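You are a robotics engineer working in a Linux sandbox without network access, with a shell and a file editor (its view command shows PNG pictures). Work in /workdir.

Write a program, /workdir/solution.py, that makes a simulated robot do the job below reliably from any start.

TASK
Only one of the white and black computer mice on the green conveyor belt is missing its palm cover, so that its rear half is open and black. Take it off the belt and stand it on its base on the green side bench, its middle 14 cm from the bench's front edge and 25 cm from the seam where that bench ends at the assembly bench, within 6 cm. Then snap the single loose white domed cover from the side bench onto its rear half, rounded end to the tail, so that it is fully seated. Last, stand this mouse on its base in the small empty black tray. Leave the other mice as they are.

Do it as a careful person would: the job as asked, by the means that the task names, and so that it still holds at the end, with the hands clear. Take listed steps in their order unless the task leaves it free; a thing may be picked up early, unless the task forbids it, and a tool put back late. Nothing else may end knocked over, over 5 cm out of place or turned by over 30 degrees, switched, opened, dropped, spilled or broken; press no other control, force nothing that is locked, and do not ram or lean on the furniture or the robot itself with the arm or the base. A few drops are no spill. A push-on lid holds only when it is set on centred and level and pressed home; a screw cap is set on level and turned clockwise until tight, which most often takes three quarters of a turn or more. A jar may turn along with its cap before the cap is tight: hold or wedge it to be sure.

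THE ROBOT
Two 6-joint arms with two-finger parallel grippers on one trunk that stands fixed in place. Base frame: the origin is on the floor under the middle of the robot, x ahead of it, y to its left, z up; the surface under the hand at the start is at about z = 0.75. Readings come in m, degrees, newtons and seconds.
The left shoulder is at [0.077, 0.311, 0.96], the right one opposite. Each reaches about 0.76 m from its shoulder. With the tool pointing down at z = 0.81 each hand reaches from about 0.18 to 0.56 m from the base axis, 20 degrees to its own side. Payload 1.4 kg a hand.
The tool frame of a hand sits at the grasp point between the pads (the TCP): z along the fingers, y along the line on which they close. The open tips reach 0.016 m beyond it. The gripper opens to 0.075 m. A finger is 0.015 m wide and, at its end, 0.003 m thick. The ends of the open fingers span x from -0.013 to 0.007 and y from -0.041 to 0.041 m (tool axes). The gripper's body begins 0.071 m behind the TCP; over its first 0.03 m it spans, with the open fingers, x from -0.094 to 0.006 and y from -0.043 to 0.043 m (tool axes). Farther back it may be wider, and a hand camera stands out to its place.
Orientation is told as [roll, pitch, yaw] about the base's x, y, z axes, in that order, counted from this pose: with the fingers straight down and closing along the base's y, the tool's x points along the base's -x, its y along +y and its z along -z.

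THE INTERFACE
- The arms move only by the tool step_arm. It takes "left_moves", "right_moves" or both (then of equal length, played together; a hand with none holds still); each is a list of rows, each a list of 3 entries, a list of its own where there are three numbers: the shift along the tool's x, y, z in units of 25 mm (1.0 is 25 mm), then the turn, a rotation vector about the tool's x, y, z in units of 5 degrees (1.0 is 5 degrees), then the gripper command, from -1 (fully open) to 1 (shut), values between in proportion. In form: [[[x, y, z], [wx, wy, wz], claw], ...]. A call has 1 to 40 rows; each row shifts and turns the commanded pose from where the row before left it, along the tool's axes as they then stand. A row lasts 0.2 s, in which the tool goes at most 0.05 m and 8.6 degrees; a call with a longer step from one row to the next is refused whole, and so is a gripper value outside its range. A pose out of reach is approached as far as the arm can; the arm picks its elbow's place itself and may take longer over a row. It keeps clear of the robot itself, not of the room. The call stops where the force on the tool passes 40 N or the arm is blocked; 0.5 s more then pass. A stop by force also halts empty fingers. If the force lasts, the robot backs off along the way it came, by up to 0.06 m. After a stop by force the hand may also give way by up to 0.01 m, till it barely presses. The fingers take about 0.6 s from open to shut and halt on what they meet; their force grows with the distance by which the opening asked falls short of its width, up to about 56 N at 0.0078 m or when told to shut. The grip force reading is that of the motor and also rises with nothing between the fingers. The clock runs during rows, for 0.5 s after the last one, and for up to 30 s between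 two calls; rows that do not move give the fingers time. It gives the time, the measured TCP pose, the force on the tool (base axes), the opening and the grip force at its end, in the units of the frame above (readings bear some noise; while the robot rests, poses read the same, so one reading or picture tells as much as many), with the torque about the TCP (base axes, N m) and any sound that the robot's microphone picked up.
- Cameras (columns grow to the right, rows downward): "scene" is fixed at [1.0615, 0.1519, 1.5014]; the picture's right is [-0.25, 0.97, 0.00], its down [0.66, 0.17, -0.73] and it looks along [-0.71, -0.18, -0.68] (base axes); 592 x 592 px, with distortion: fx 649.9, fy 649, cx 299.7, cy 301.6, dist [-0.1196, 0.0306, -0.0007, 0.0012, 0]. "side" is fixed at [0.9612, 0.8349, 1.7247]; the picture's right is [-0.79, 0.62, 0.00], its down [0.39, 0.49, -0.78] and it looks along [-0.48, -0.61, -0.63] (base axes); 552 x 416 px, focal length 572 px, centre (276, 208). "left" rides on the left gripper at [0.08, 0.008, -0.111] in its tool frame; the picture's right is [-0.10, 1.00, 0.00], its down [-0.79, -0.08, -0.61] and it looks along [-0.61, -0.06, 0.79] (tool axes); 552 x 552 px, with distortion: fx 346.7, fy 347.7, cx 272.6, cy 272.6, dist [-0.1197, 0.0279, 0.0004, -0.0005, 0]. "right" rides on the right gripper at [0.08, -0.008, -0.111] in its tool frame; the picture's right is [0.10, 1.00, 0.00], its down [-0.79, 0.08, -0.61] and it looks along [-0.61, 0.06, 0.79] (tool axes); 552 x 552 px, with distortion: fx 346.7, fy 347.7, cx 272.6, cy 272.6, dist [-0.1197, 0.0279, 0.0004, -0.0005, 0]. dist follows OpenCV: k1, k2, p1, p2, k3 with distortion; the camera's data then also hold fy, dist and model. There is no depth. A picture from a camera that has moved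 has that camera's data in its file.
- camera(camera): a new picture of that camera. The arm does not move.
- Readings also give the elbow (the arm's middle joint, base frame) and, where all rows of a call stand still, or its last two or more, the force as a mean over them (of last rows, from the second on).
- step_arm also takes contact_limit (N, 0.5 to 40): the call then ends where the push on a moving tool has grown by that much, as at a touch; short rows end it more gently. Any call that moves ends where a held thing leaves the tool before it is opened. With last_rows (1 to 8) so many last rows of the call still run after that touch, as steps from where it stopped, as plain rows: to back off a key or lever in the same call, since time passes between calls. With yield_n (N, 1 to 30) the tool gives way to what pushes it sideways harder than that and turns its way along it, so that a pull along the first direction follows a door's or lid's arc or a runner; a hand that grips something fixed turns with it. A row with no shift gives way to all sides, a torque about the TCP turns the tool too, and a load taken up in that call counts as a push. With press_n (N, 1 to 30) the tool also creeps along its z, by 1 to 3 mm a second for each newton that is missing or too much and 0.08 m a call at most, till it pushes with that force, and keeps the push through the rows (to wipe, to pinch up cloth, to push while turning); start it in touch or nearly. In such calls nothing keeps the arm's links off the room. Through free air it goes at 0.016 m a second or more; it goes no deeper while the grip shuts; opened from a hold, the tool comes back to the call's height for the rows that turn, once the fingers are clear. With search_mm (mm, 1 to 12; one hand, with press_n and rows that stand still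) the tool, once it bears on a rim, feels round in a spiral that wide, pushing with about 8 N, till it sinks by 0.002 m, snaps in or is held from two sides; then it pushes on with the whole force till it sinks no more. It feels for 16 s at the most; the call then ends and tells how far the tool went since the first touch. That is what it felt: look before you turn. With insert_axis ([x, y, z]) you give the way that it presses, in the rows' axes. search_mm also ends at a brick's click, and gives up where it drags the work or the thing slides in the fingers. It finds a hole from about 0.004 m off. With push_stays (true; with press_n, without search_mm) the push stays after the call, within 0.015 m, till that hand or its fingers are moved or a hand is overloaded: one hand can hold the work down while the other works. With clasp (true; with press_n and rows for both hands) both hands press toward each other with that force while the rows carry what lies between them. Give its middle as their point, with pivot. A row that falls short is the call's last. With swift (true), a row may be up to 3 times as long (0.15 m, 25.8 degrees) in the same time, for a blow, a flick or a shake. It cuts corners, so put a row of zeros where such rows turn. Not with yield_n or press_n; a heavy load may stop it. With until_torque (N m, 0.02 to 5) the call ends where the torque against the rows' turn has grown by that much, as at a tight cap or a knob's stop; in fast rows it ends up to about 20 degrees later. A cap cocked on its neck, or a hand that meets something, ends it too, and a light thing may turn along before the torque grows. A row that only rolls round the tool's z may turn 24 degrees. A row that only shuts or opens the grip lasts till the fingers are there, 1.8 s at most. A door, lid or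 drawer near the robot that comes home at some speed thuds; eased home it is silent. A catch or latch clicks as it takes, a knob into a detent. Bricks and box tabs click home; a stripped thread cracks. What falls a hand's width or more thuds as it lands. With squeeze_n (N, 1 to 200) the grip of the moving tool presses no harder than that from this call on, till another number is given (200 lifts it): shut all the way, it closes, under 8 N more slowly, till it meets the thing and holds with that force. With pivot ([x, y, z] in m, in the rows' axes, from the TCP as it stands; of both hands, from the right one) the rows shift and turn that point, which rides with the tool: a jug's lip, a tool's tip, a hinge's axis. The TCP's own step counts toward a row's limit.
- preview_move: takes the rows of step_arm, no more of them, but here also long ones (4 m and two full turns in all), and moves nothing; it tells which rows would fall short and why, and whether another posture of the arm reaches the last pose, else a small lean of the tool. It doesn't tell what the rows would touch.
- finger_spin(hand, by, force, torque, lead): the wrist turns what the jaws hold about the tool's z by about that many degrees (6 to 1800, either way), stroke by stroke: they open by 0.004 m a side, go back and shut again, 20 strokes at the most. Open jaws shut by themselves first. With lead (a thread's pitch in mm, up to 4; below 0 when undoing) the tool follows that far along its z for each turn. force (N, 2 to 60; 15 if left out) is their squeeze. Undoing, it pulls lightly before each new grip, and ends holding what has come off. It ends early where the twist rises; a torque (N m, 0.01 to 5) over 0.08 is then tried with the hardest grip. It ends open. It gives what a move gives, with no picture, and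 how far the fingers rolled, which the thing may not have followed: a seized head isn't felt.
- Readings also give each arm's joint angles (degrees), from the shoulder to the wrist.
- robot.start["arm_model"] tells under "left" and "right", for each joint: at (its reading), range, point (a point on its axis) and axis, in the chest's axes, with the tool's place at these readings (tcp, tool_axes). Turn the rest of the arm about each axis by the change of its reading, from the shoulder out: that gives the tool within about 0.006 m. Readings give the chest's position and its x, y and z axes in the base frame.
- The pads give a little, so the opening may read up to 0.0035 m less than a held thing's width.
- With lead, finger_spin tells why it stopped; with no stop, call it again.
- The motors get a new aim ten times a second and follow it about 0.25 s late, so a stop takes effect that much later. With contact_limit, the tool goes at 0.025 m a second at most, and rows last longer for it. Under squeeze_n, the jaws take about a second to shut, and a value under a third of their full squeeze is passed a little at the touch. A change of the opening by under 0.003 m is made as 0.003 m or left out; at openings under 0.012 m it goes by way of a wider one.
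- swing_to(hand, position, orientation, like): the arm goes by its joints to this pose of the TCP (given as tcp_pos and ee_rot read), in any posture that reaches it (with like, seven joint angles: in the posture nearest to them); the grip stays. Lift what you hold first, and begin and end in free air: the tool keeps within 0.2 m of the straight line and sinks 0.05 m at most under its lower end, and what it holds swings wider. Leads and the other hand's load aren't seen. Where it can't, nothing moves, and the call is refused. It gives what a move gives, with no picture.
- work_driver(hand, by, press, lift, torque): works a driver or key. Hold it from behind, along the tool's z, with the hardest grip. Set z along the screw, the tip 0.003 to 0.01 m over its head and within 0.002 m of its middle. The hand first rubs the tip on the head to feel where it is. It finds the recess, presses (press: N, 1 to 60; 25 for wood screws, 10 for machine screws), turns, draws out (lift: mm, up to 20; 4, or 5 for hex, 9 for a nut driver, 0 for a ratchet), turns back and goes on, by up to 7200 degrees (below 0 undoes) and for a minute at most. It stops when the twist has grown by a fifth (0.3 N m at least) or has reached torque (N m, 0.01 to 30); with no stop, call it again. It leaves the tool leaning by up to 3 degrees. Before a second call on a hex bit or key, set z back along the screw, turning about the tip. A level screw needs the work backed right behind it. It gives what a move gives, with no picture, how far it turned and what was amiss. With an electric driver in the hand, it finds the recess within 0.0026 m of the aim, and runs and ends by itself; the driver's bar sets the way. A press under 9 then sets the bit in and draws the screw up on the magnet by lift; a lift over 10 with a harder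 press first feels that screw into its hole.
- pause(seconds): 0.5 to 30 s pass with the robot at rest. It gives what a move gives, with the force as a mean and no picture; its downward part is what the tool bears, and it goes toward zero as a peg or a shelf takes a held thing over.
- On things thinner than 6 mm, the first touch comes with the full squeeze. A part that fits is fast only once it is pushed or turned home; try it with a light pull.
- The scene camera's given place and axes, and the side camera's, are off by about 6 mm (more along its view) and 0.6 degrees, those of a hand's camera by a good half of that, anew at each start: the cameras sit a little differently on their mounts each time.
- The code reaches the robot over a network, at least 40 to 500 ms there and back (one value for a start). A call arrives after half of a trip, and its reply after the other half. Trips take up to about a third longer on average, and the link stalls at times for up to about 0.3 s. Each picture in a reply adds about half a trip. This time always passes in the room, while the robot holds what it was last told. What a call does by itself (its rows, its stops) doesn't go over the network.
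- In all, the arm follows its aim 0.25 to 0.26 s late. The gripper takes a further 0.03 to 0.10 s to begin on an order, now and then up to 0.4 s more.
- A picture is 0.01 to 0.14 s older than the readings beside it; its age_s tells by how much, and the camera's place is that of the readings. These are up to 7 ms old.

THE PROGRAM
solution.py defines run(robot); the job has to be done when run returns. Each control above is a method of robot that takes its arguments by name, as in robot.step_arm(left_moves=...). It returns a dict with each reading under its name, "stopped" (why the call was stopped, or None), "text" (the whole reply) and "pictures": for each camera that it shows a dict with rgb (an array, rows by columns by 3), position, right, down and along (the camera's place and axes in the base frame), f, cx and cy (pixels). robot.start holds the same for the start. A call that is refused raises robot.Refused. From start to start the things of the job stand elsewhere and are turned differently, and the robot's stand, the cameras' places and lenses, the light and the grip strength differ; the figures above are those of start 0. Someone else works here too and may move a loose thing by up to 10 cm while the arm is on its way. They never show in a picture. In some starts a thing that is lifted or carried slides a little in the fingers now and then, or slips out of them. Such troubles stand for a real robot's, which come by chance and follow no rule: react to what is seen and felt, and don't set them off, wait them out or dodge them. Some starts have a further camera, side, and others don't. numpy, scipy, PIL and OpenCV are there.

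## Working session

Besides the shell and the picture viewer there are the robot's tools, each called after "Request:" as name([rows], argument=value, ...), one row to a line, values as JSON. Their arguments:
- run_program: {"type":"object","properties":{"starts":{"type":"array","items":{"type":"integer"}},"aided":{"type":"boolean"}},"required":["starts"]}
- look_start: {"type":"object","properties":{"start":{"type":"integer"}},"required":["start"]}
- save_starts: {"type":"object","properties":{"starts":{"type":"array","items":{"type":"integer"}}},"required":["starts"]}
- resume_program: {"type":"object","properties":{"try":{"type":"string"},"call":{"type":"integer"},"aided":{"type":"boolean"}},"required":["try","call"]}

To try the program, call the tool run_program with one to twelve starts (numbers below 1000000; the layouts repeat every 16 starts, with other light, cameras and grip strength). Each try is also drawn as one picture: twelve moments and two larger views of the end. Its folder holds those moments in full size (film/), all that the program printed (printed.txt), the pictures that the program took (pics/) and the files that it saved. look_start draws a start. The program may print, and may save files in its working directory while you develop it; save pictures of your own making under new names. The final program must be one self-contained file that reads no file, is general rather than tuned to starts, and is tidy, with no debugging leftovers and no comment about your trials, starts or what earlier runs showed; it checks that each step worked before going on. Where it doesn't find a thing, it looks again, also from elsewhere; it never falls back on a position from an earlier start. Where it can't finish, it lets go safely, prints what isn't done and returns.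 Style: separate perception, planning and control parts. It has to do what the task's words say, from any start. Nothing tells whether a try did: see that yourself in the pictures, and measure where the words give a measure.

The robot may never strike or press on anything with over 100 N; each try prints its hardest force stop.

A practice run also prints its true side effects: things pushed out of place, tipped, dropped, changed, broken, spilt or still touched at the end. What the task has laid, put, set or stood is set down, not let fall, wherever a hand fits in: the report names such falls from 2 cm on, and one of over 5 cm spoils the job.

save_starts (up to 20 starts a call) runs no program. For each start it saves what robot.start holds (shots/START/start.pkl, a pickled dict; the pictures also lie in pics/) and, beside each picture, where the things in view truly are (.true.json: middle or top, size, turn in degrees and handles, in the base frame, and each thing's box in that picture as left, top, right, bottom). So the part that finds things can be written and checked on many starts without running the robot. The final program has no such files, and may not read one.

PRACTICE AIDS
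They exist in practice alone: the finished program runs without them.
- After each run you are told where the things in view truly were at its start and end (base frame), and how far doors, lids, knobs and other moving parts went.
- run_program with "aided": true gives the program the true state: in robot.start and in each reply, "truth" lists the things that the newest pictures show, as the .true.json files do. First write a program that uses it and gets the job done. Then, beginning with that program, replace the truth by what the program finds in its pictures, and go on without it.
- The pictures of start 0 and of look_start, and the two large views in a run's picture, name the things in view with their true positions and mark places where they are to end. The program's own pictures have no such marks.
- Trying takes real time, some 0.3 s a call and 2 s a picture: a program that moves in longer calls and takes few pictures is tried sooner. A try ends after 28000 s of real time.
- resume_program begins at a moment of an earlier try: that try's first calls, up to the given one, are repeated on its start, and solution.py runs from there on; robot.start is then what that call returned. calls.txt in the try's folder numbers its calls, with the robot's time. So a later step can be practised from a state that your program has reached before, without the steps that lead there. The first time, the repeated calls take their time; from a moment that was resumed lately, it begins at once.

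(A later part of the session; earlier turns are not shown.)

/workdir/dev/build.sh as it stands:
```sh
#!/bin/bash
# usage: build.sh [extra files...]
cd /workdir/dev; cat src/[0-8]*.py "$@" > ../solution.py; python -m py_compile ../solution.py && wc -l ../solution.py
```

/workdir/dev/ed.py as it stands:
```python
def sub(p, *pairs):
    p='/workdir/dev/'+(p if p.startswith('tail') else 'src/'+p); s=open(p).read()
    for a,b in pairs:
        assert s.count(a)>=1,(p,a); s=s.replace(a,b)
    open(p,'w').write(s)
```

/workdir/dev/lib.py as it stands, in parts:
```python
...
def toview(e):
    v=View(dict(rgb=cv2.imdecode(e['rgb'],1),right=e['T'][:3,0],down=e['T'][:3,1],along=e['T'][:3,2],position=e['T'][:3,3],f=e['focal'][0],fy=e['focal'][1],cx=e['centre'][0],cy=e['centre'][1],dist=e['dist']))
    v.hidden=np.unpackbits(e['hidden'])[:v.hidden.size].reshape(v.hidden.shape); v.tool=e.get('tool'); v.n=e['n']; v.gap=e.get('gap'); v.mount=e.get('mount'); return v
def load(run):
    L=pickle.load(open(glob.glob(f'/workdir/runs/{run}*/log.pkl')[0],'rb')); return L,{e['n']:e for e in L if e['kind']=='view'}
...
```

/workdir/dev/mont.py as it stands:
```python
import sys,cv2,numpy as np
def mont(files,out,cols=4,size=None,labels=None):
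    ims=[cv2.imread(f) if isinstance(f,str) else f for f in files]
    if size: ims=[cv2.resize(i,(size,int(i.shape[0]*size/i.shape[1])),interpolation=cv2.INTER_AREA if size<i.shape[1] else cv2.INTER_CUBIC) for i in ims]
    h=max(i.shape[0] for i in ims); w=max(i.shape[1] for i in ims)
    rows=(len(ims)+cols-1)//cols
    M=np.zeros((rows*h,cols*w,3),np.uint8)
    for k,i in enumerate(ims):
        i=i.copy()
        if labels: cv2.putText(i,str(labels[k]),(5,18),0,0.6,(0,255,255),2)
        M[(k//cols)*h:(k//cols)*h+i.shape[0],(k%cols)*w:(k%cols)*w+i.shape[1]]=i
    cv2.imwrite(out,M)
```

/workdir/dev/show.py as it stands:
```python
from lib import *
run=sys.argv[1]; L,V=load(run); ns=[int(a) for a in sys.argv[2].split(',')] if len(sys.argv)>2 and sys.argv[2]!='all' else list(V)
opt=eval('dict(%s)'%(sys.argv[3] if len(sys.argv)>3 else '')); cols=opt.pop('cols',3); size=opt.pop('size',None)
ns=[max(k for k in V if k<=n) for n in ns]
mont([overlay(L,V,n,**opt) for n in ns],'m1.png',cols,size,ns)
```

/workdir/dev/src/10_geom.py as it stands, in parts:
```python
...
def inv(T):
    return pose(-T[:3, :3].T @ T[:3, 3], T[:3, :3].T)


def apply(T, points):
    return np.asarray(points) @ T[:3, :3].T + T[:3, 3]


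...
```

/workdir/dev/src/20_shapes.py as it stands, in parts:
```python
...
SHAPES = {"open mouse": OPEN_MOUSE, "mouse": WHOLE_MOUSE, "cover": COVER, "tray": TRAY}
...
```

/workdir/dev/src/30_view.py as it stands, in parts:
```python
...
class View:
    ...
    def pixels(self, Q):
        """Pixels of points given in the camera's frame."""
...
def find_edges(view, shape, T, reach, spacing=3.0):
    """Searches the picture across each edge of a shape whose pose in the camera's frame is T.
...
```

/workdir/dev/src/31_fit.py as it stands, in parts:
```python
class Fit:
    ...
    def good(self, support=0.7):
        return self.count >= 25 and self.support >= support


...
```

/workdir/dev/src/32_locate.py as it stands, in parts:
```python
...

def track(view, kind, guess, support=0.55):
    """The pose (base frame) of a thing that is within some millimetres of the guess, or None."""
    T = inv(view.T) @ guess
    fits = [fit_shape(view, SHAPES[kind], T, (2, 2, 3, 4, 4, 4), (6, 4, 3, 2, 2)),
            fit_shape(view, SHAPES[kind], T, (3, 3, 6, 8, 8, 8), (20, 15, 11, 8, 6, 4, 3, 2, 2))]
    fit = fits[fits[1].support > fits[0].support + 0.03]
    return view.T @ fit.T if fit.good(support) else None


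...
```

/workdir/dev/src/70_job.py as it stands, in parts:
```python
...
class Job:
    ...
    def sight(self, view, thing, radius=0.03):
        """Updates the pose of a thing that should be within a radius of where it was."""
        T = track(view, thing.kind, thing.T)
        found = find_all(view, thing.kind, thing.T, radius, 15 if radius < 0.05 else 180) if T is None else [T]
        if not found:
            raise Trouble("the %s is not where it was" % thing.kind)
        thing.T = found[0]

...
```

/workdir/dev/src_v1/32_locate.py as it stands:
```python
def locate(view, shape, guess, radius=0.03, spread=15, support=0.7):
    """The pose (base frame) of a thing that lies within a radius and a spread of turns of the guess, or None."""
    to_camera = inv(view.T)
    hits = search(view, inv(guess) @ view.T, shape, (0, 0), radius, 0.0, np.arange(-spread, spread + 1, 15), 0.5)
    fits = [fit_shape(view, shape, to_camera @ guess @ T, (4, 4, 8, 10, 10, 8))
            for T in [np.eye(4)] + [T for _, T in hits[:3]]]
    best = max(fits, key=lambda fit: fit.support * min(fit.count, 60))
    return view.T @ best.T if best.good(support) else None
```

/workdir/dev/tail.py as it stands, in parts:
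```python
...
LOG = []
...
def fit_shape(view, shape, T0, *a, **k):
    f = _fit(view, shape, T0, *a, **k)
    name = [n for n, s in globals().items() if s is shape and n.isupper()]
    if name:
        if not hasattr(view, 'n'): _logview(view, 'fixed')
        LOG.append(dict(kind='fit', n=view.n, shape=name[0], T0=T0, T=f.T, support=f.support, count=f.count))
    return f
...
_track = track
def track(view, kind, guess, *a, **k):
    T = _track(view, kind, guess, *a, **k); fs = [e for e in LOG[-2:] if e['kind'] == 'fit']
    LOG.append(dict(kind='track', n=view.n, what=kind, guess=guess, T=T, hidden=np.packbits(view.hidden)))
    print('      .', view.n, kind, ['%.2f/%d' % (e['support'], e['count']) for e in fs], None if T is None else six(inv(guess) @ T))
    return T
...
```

```bash
cd /workdir; cat $(ls -d runs/* | tail -1)/out.txt | cut -c1-200
```

```text
# 0 t=0 survey
    ? 3 mouse 0.52 ['(537 30 750 h-15 l0)', '(549 343 750 h0 l0)'] 6.9s
    ? 3 open mouse 0.52 ['(527 205 750 h-62 l0)'] 6.2s
    ? 3 tray 0.52 ['(234 -313 749 h92 l0)'] 3.1s
    ? 3 cover 0.52 ['(294 -26 749 h0 l0)', '(567 21 750 h-13 l0)', '(581 348 750 h-1 l0)'] 3.8s
# 3 t=6 stand_on_bench
  plan 3 open mouse (527 205 750 h-62 l0) left y20 h89 t8 -> (295 133 750 h-38 l0) z22  room 33
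    ? 6 open mouse 0.14 ['(520 218 753 h-62 l3)'] 2.3s
    ? 6 mouse 0.045 ['(532 43 746 h-14 l3)'] 0.3s
    ? 6 mouse 0.045 ['(543 354 753 h1 l2)'] 0.3s
  plan 6 open mouse (520 218 753 h-62 l3) left y20 h89 t8 -> (295 133 750 h-38 l0) z22  room 27
      . 10 open mouse ['0.92/265', '0.91/265'] [-1.7  3.1  1.3  0.1 -0.  -0. ]
      . 12 open mouse ['0.83/332', '0.83/331'] [-1.2  1.  -0.3  0.1  0.   0.1]
      . 14 open mouse ['0.78/346', '0.78/347'] [-0.9  0.3 -0.2 -0.1  0.   0. ]
      . 16 open mouse ['0.80/335', '0.80/336'] [ 0.5  0.1  0.1 -0.1  0.  -0.3]
      . 20 open mouse ['0.79/335', '0.79/335'] [ 0.2 -0.1  0.   0.1  0.1 -0. ]
      . 22 open mouse ['0.79/335', '0.79/335'] [-0.   0.1 -0.1 -0.1  0.1 -0.1]
      . 33 open mouse ['0.93/270', '0.93/269'] [-0.3 -2.2 -0.3 -0.2  2.1 -0. ]
# 33 t=76 lay_cover
  plan 33 cover (294 -26 749 h0 l0) left y24 h89 t0 -> (325 110 760 h-38 l11) z53  room 52
    ? 37 cover 0.14 ['(296 -4 743 h0 l1)'] 1.6s
    ? 37 open mouse 0.045 ['(295 138 757 h-38 l2)'] 0.3s
  plan 37 cover (296 -4 743 h0 l1) left y24 h89 t0 -> (326 114 767 h-38 l11) z53  room 53
      . 41 cover ['0.97/118', '0.97/118'] [ 3.9  0.9  1.4 -0.2  0.8  0.3]
      . 43 cover ['0.93/134', '0.93/134'] [ 1.7 -0.6  0.6  0.1  0.6 -0.2]
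      . 47 cover ['0.90/134', '0.90/134'] [ 0.7  0.3  0.7 -0.1  0.2 -0.1]
      . 49 cover ['0.95/105', '0.95/105'] [-0.5  0.3  1.   0.7  0.1 -0.3]
      . 51 cover ['0.94/105', '0.94/105'] [-0.1  0.   0.5 -0.3  0.1  0.2]
      . 53 cover ['0.88/104', '0.88/104'] [-0.7 -0.4  0.2  0.3 -0.4  0.7]
      . 53 open mouse ['0.90/253', '0.90/250'] [ 2.3  1.4 -6.7 -0.9 -0.9  0.2]
      . 55 cover ['0.66/105', '0.69/103'] [ 0.2 -0.1  0.1 -0.2 -0.3  0.2]
      . 55 open mouse ['0.93/228', '0.93/228'] [ 0.7 -0.7  3.1 -0.4 -0.  -0.3]
      . 57 cover ['0.60/106', '0.60/106'] [-0.3  1.7 -1.5  0.8  0.5 -0.2]
      . 57 open mouse ['0.91/230', '0.91/230'] [ 0.5  1.3 -0.1  0.2  0.2 -0.2]
      . 59 cover ['0.59/106', '0.58/107'] [-0.3  0.5 -0.7  0.1  0.1 -0.1]
      . 59 open mouse ['0.90/241', '0.90/241'] [-0.3  0.2 -0.2 -0.5  0.2  0.3]
      . 61 cover ['0.73/107', '0.73/106'] [ 0.9  1.9 -1.3  0.3  0.4  0. ]
      . 61 open mouse ['0.90/246', '0.91/246'] [ 0.3  0.3  0.  -0.1  0.  -0. ]
      . 67 cover ['0.73/108', '0.72/107'] [-0.1  0.8 -0.9  0.4  0.5  0. ]
      . 67 open mouse ['0.90/246', '0.90/246'] [-1.  -0.2  0.  -0.2  0.   0.1]
      . 73 cover ['0.74/107', '0.74/107'] [-0.1  0.5 -0.7  0.1  0.3  0.1]
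      . 73 open mouse ['0.91/247', '0.90/247'] [-0.4 -1.   0.3  0.2  0.   0. ]
      . 76 cover ['0.70/107', '0.71/109'] [-0.1  0.9 -0.5  0.1  0.1  0.2]
      . 76 open mouse ['0.91/245', '0.91/245'] [-0.3 -1.2 -0.1 -0.  -0.1 -0.1]
      . 81 cover ['0.99/110', '0.99/110'] [ 1.9 -2.2 -3.4 -0.6  0.3 -0.1]
      . 81 open mouse ['0.94/182', '0.94/183'] [ 1.  -2.3  1.2  0.3  0.2 -0.2]
laid [ 1.1  3.5 -2.8 -0.7  0.1  0.3]
# 81 t=134 press_cover
      . 85 mouse ['0.86/241', '0.86/241'] [ 0.6  1.9  0.1  0.6 -0.8 -0.3]
      . 87 mouse ['0.83/248', '0.83/248'] [-0.9  0.9 -0.4  0.  -0.2  0.2]
   ! 88 step_arm ['heard: snap']
      . 93 mouse ['0.82/256', '0.82/256'] [ 0.7 -1.3 -0.6 -0.7  0.6  0. ]
      . 93 cover ['0.91/123', '0.90/123'] [ 0.4  3.5 -3.2 -0.6  0.2  0.3]
      . 93 open mouse ['0.90/179', '0.91/179'] [-0.2 -0.   0.1  0.1  0.3  0.1]
pressed [ 0.7  3.5 -3.3 -0.7 -0.1  0.1]
# 93 t=152 stand_in_tray
  plan 93 mouse (293 136 754 h-38 l3) right y20 h89 t0 -> (234 -313 753 h-79 l0) z33  room 26
    ? 99 mouse 0.14 ['(294 123 755 h-34 l1)'] 2.9s
  plan 99 mouse (294 123 755 h-34 l1) right y20 h89 t0 -> (234 -313 753 h-79 l0) z33  room 28
      . 103 mouse ['0.84/287', '0.84/287'] [ 3.5 -1.2 -1.2 -0.4 -0.1 -0. ]
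      . 105 mouse ['0.83/343', '0.83/343'] [-1.2  1.2 -0.4 -0.1 -0.1 -0.1]
      . 107 mouse ['0.79/360', '0.79/360'] [-0.5  0.3 -0.1  0.  -0.   0.1]
      . 109 mouse ['0.82/337', '0.82/337'] [ 0.3  0.1  0.2 -0.  -0.4 -0.1]
      . 112 mouse ['0.83/337', '0.83/337'] [ 0.2 -0.2  0.1  0.   0.  -0.1]
      . 115 mouse ['0.78/337', '0.78/338'] [-0.3  0.8 -0.3  0.   0.   0. ]
      . 115 tray ['0.28/196', '0.57/213'] [-7.9 10.1 -3.2  1.4  3.   2.9]
      . 117 mouse ['0.83/337', '0.83/337'] [ 0.3 -0.2  0.1  0.   0.  -0.1]
      . 117 tray ['0.67/227', '0.77/224'] [-1.2  1.2  3.4 -1.   2.4  1. ]
      . 118 mouse ['0.84/337', '0.84/337'] [-0.  0.  0.  0. -0.  0.]
      . 130 mouse ['0.87/287', '0.87/287'] [ 1.1 -1.1  0.1  1.1  1.1 -0.1]
      . 134 mouse ['0.79/197', '0.79/197'] [-1.4  1.4 -0.9  0.5 -0.3 -0.1]
      . 134 tray ['0.82/229', '0.78/225'] [ 0.8  0.5 -3.5  0.6 -2.6  0.6]
in tray [   0.2   -1.9    5.9    0.3   -1.2 -174.6]
Done.
end 135 t=226
```

```bash
cd /workdir/dev; export OMP_NUM_THREADS=1; python show.py 016 53,57,76,81,87,93,115,117,134 "size=480"
```

```text
(no output)
```

View /workdir/dev/m1.png

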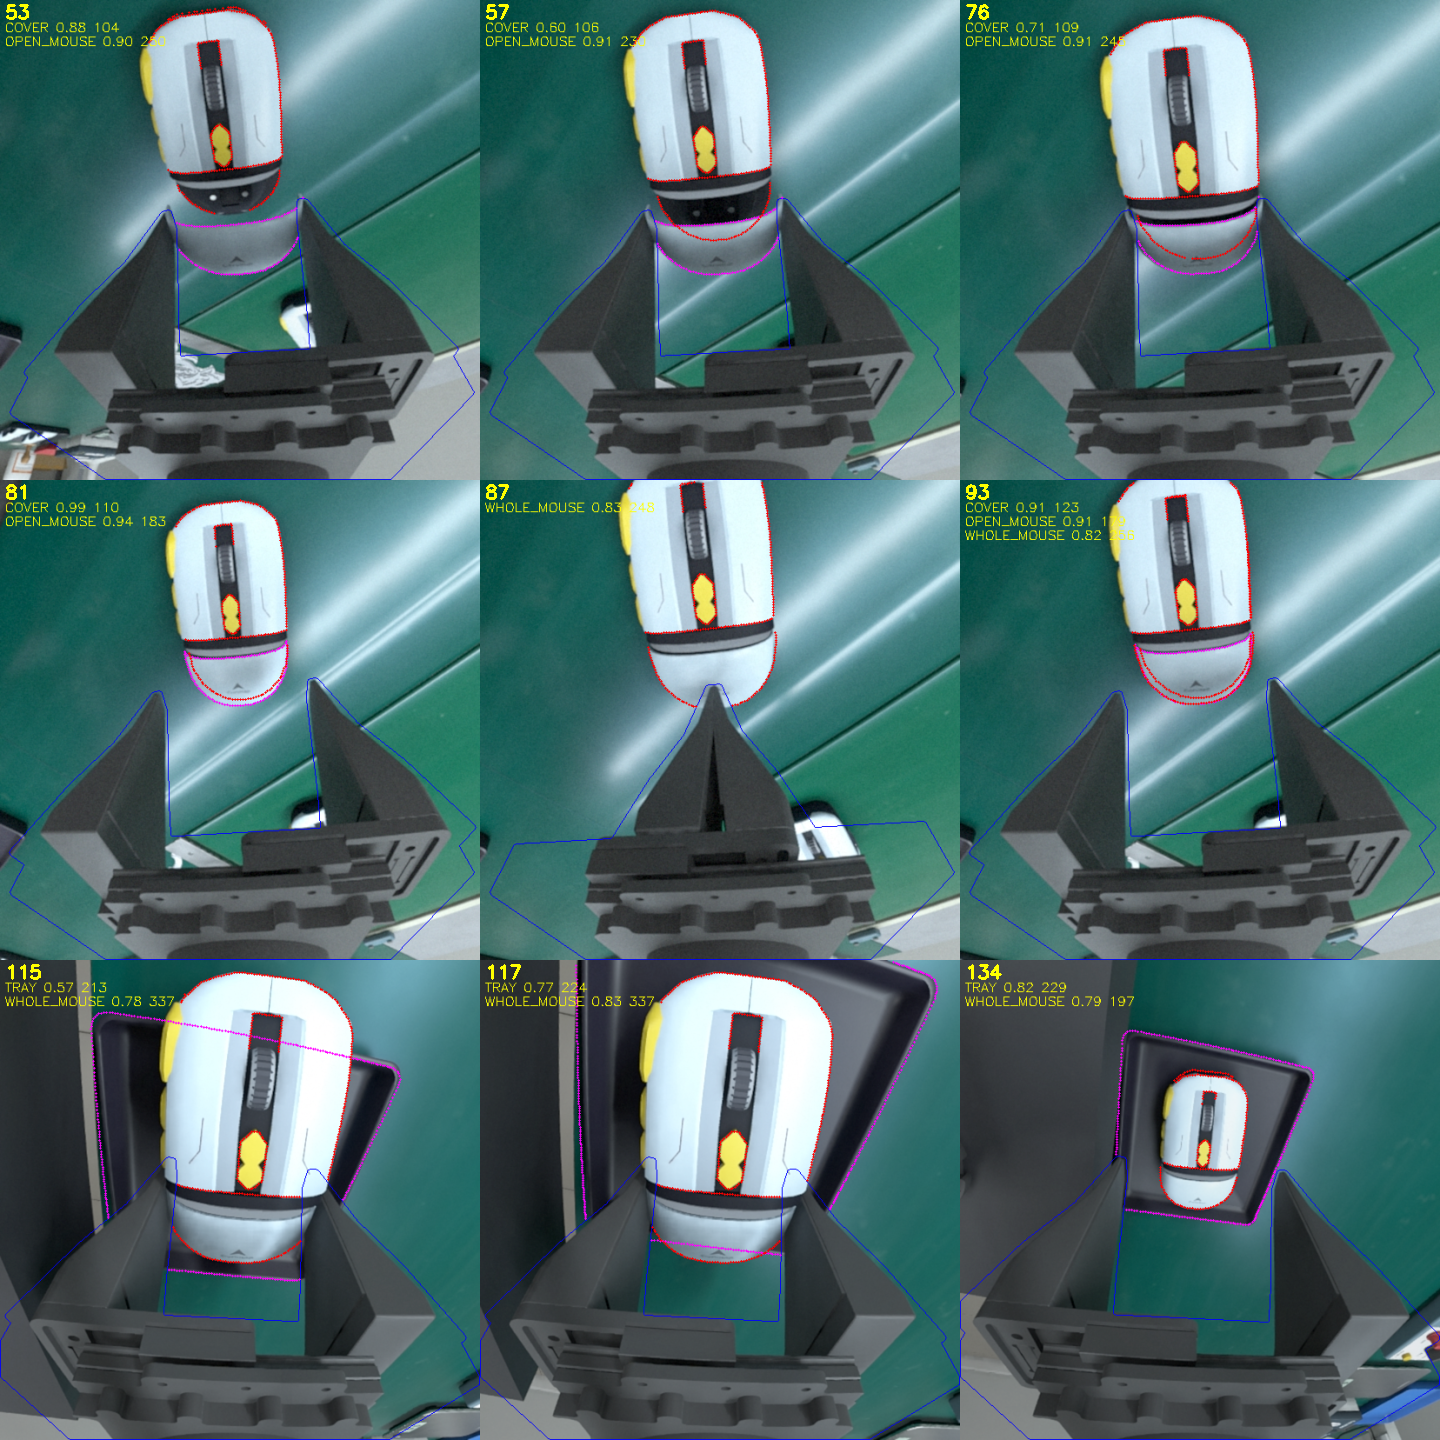

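View /workdir/runs/016_start1/film.png

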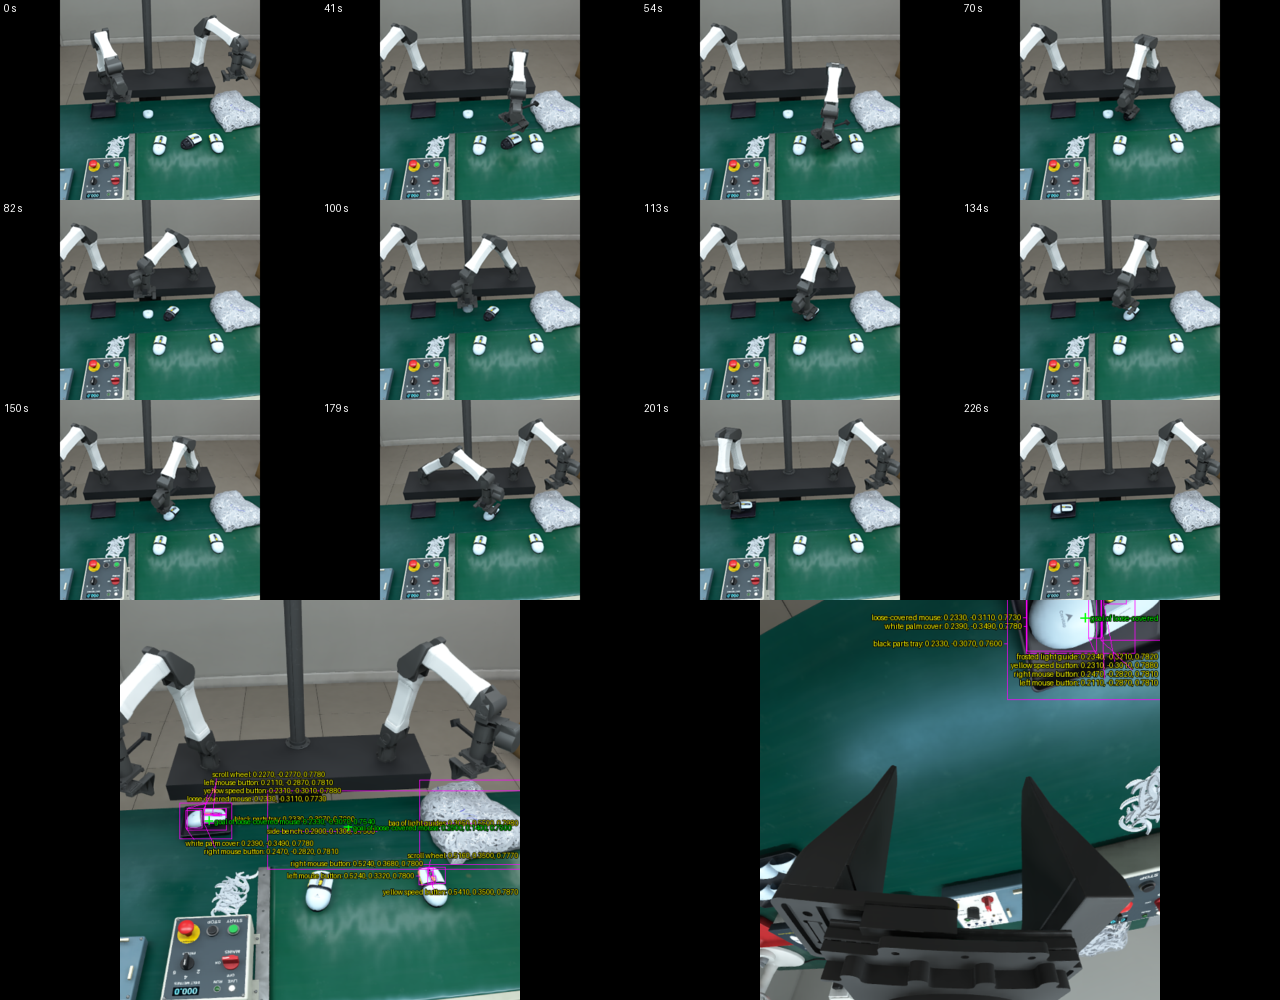

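```bash
cd /workdir/dev; export OMP_NUM_THREADS=1; cat > zoom.py <<'E'
from lib import *
run=sys.argv[1]; L,V=load(run); kind=sys.argv[3]; ims=[]; ns=[int(a) for a in sys.argv[2].split(',')]
opt=eval('dict(%s)'%(sys.argv[4] if len(sys.argv)>4 else '')); half=opt.get('half',95); z=opt.get('z',2.7)
for n in ns:
    e=[e for e in L if e['kind']=='track' and e['n']==n and e['what']==kind][-1]; v=toview(V[n]); v.hidden=np.unpackbits(e['hidden'])[:v.hidden.size].reshape(v.hidden.shape)
    T=inv(v.T)@(e['T'] if e['T'] is not None else e['guess']); c=v.pixels(apply(T,[0,0,.015])); o=np.clip(c.astype(int)-half,0,v.size-2*half)
    im=(255*(v.rgb[o[1]:o[1]+2*half,o[0]:o[0]+2*half,::-1]/255)**.8).astype(np.uint8); im=cv2.resize(im,None,fx=z,fy=z,interpolation=cv2.INTER_CUBIC)
    for r in find_edges(v,SHAPES[kind],T,4,5):
        for p,f,s in zip((v.pixels(apply(T,r['points']))-o+.5)*z-.5,(r['found']-o+.5)*z-.5,r['strength']):
            cv2.circle(im,(int(round(p[0])),int(round(p[1]))),1,(0,0,255),-1)
            if s>.1: cv2.circle(im,(int(round(f[0])),int(round(f[1]))),1,(0,255,255),-1)
    ims.append(im)
mont(ims,'m1.png',opt.get('cols',3),None,ns)
E
python zoom.py 016 47,51,53,57,76,81 cover
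```

```text
(no output)
```

View /workdir/dev/m1.png

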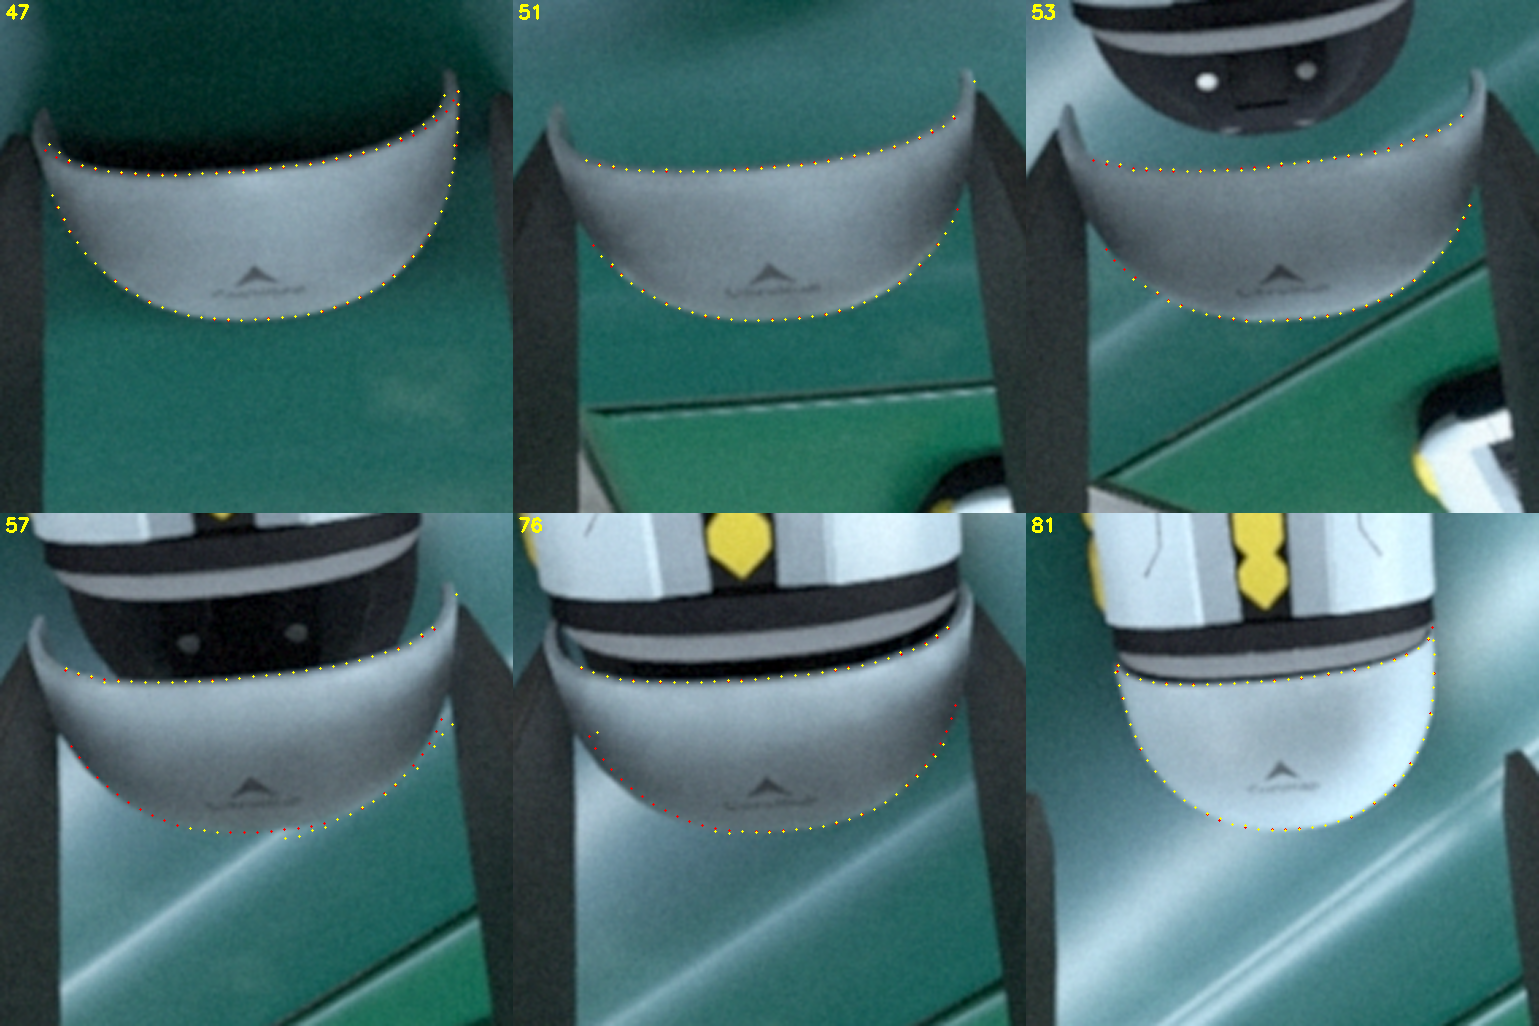

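```bash
cd /workdir/dev; python - <<'E'
from ed import sub
sub('32_locate.py',('''def track(view, kind, guess, support=0.55):
    """The pose (base frame) of a thing that is within some millimetres of the guess, or None."""
    T = inv(view.T) @ guess
    fits = [fit_shape(view, SHAPES[kind], T, (2, 2, 3, 4, 4, 4), (6, 4, 3, 2, 2)),
            fit_shape(view, SHAPES[kind], T, (3, 3, 6, 8, 8, 8), (20, 15, 11, 8, 6, 4, 3, 2, 2))]
    fit = fits[fits[1].support > fits[0].support + 0.03]
    return view.T @ fit.T if fit.good(support) else None
''','''def track(view, kind, guess, held=False):
    """The pose (base frame) of a thing that is within some millimetres of the guess, or None.

    A held thing is taken to lie in the fingers as before, unless the picture clearly says otherwise.
    """
    shape, T = SHAPES[kind], inv(view.T) @ guess
    near = fit_shape(view, shape, T, (2, 2, 3, 4, 4, 4), (6, 4, 3, 2, 2))
    wide = fit_shape(view, shape, T, (3, 3, 6, 8, 8, 8), (20, 15, 11, 8, 6, 4, 3, 2, 2))
    fit = wide if wide.support > near.support + 0.03 else near
    if held:
        still = fit_shape(view, shape, T, (0.15, 0.15, 0.5, 0.2, 0.2, 0.2), (3, 2, 2))
        if still.good(max(0.35, fit.support - 0.15)):
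            return view.T @ still.T
    return view.T @ fit.T if fit.good(0.55) else None
'''))
sub('70_job.py',("T = track(view, thing.kind, thing.T)","T = track(view, thing.kind, thing.T, any(arm.load is thing for arm in self.arms.values()))"))
sub('tail.py',("fs = [e for e in LOG[-2:] if e['kind'] == 'fit']","fs = [e for e in LOG[i0:] if e['kind'] == 'fit']"),("    T = _track(view","    i0 = len(LOG); T = _track(view"))
E
./build.sh tail.py; cat > sm.sh <<'E'
#!/bin/bash
# summary of the runs with this prefix
for d in /workdir/runs/$1*; do echo "== $(basename $d)"; grep -E "${2:-TROUBLE|Traceback|Error|^laid|^pressed|^in tray|   !|Done|Not done|^end|plan .*(RELAY|None)}" $d/out.txt | cut -c1-${3:-170}; done
E
chmod +x sm.sh
```

```text
1362 ../solution.py
```

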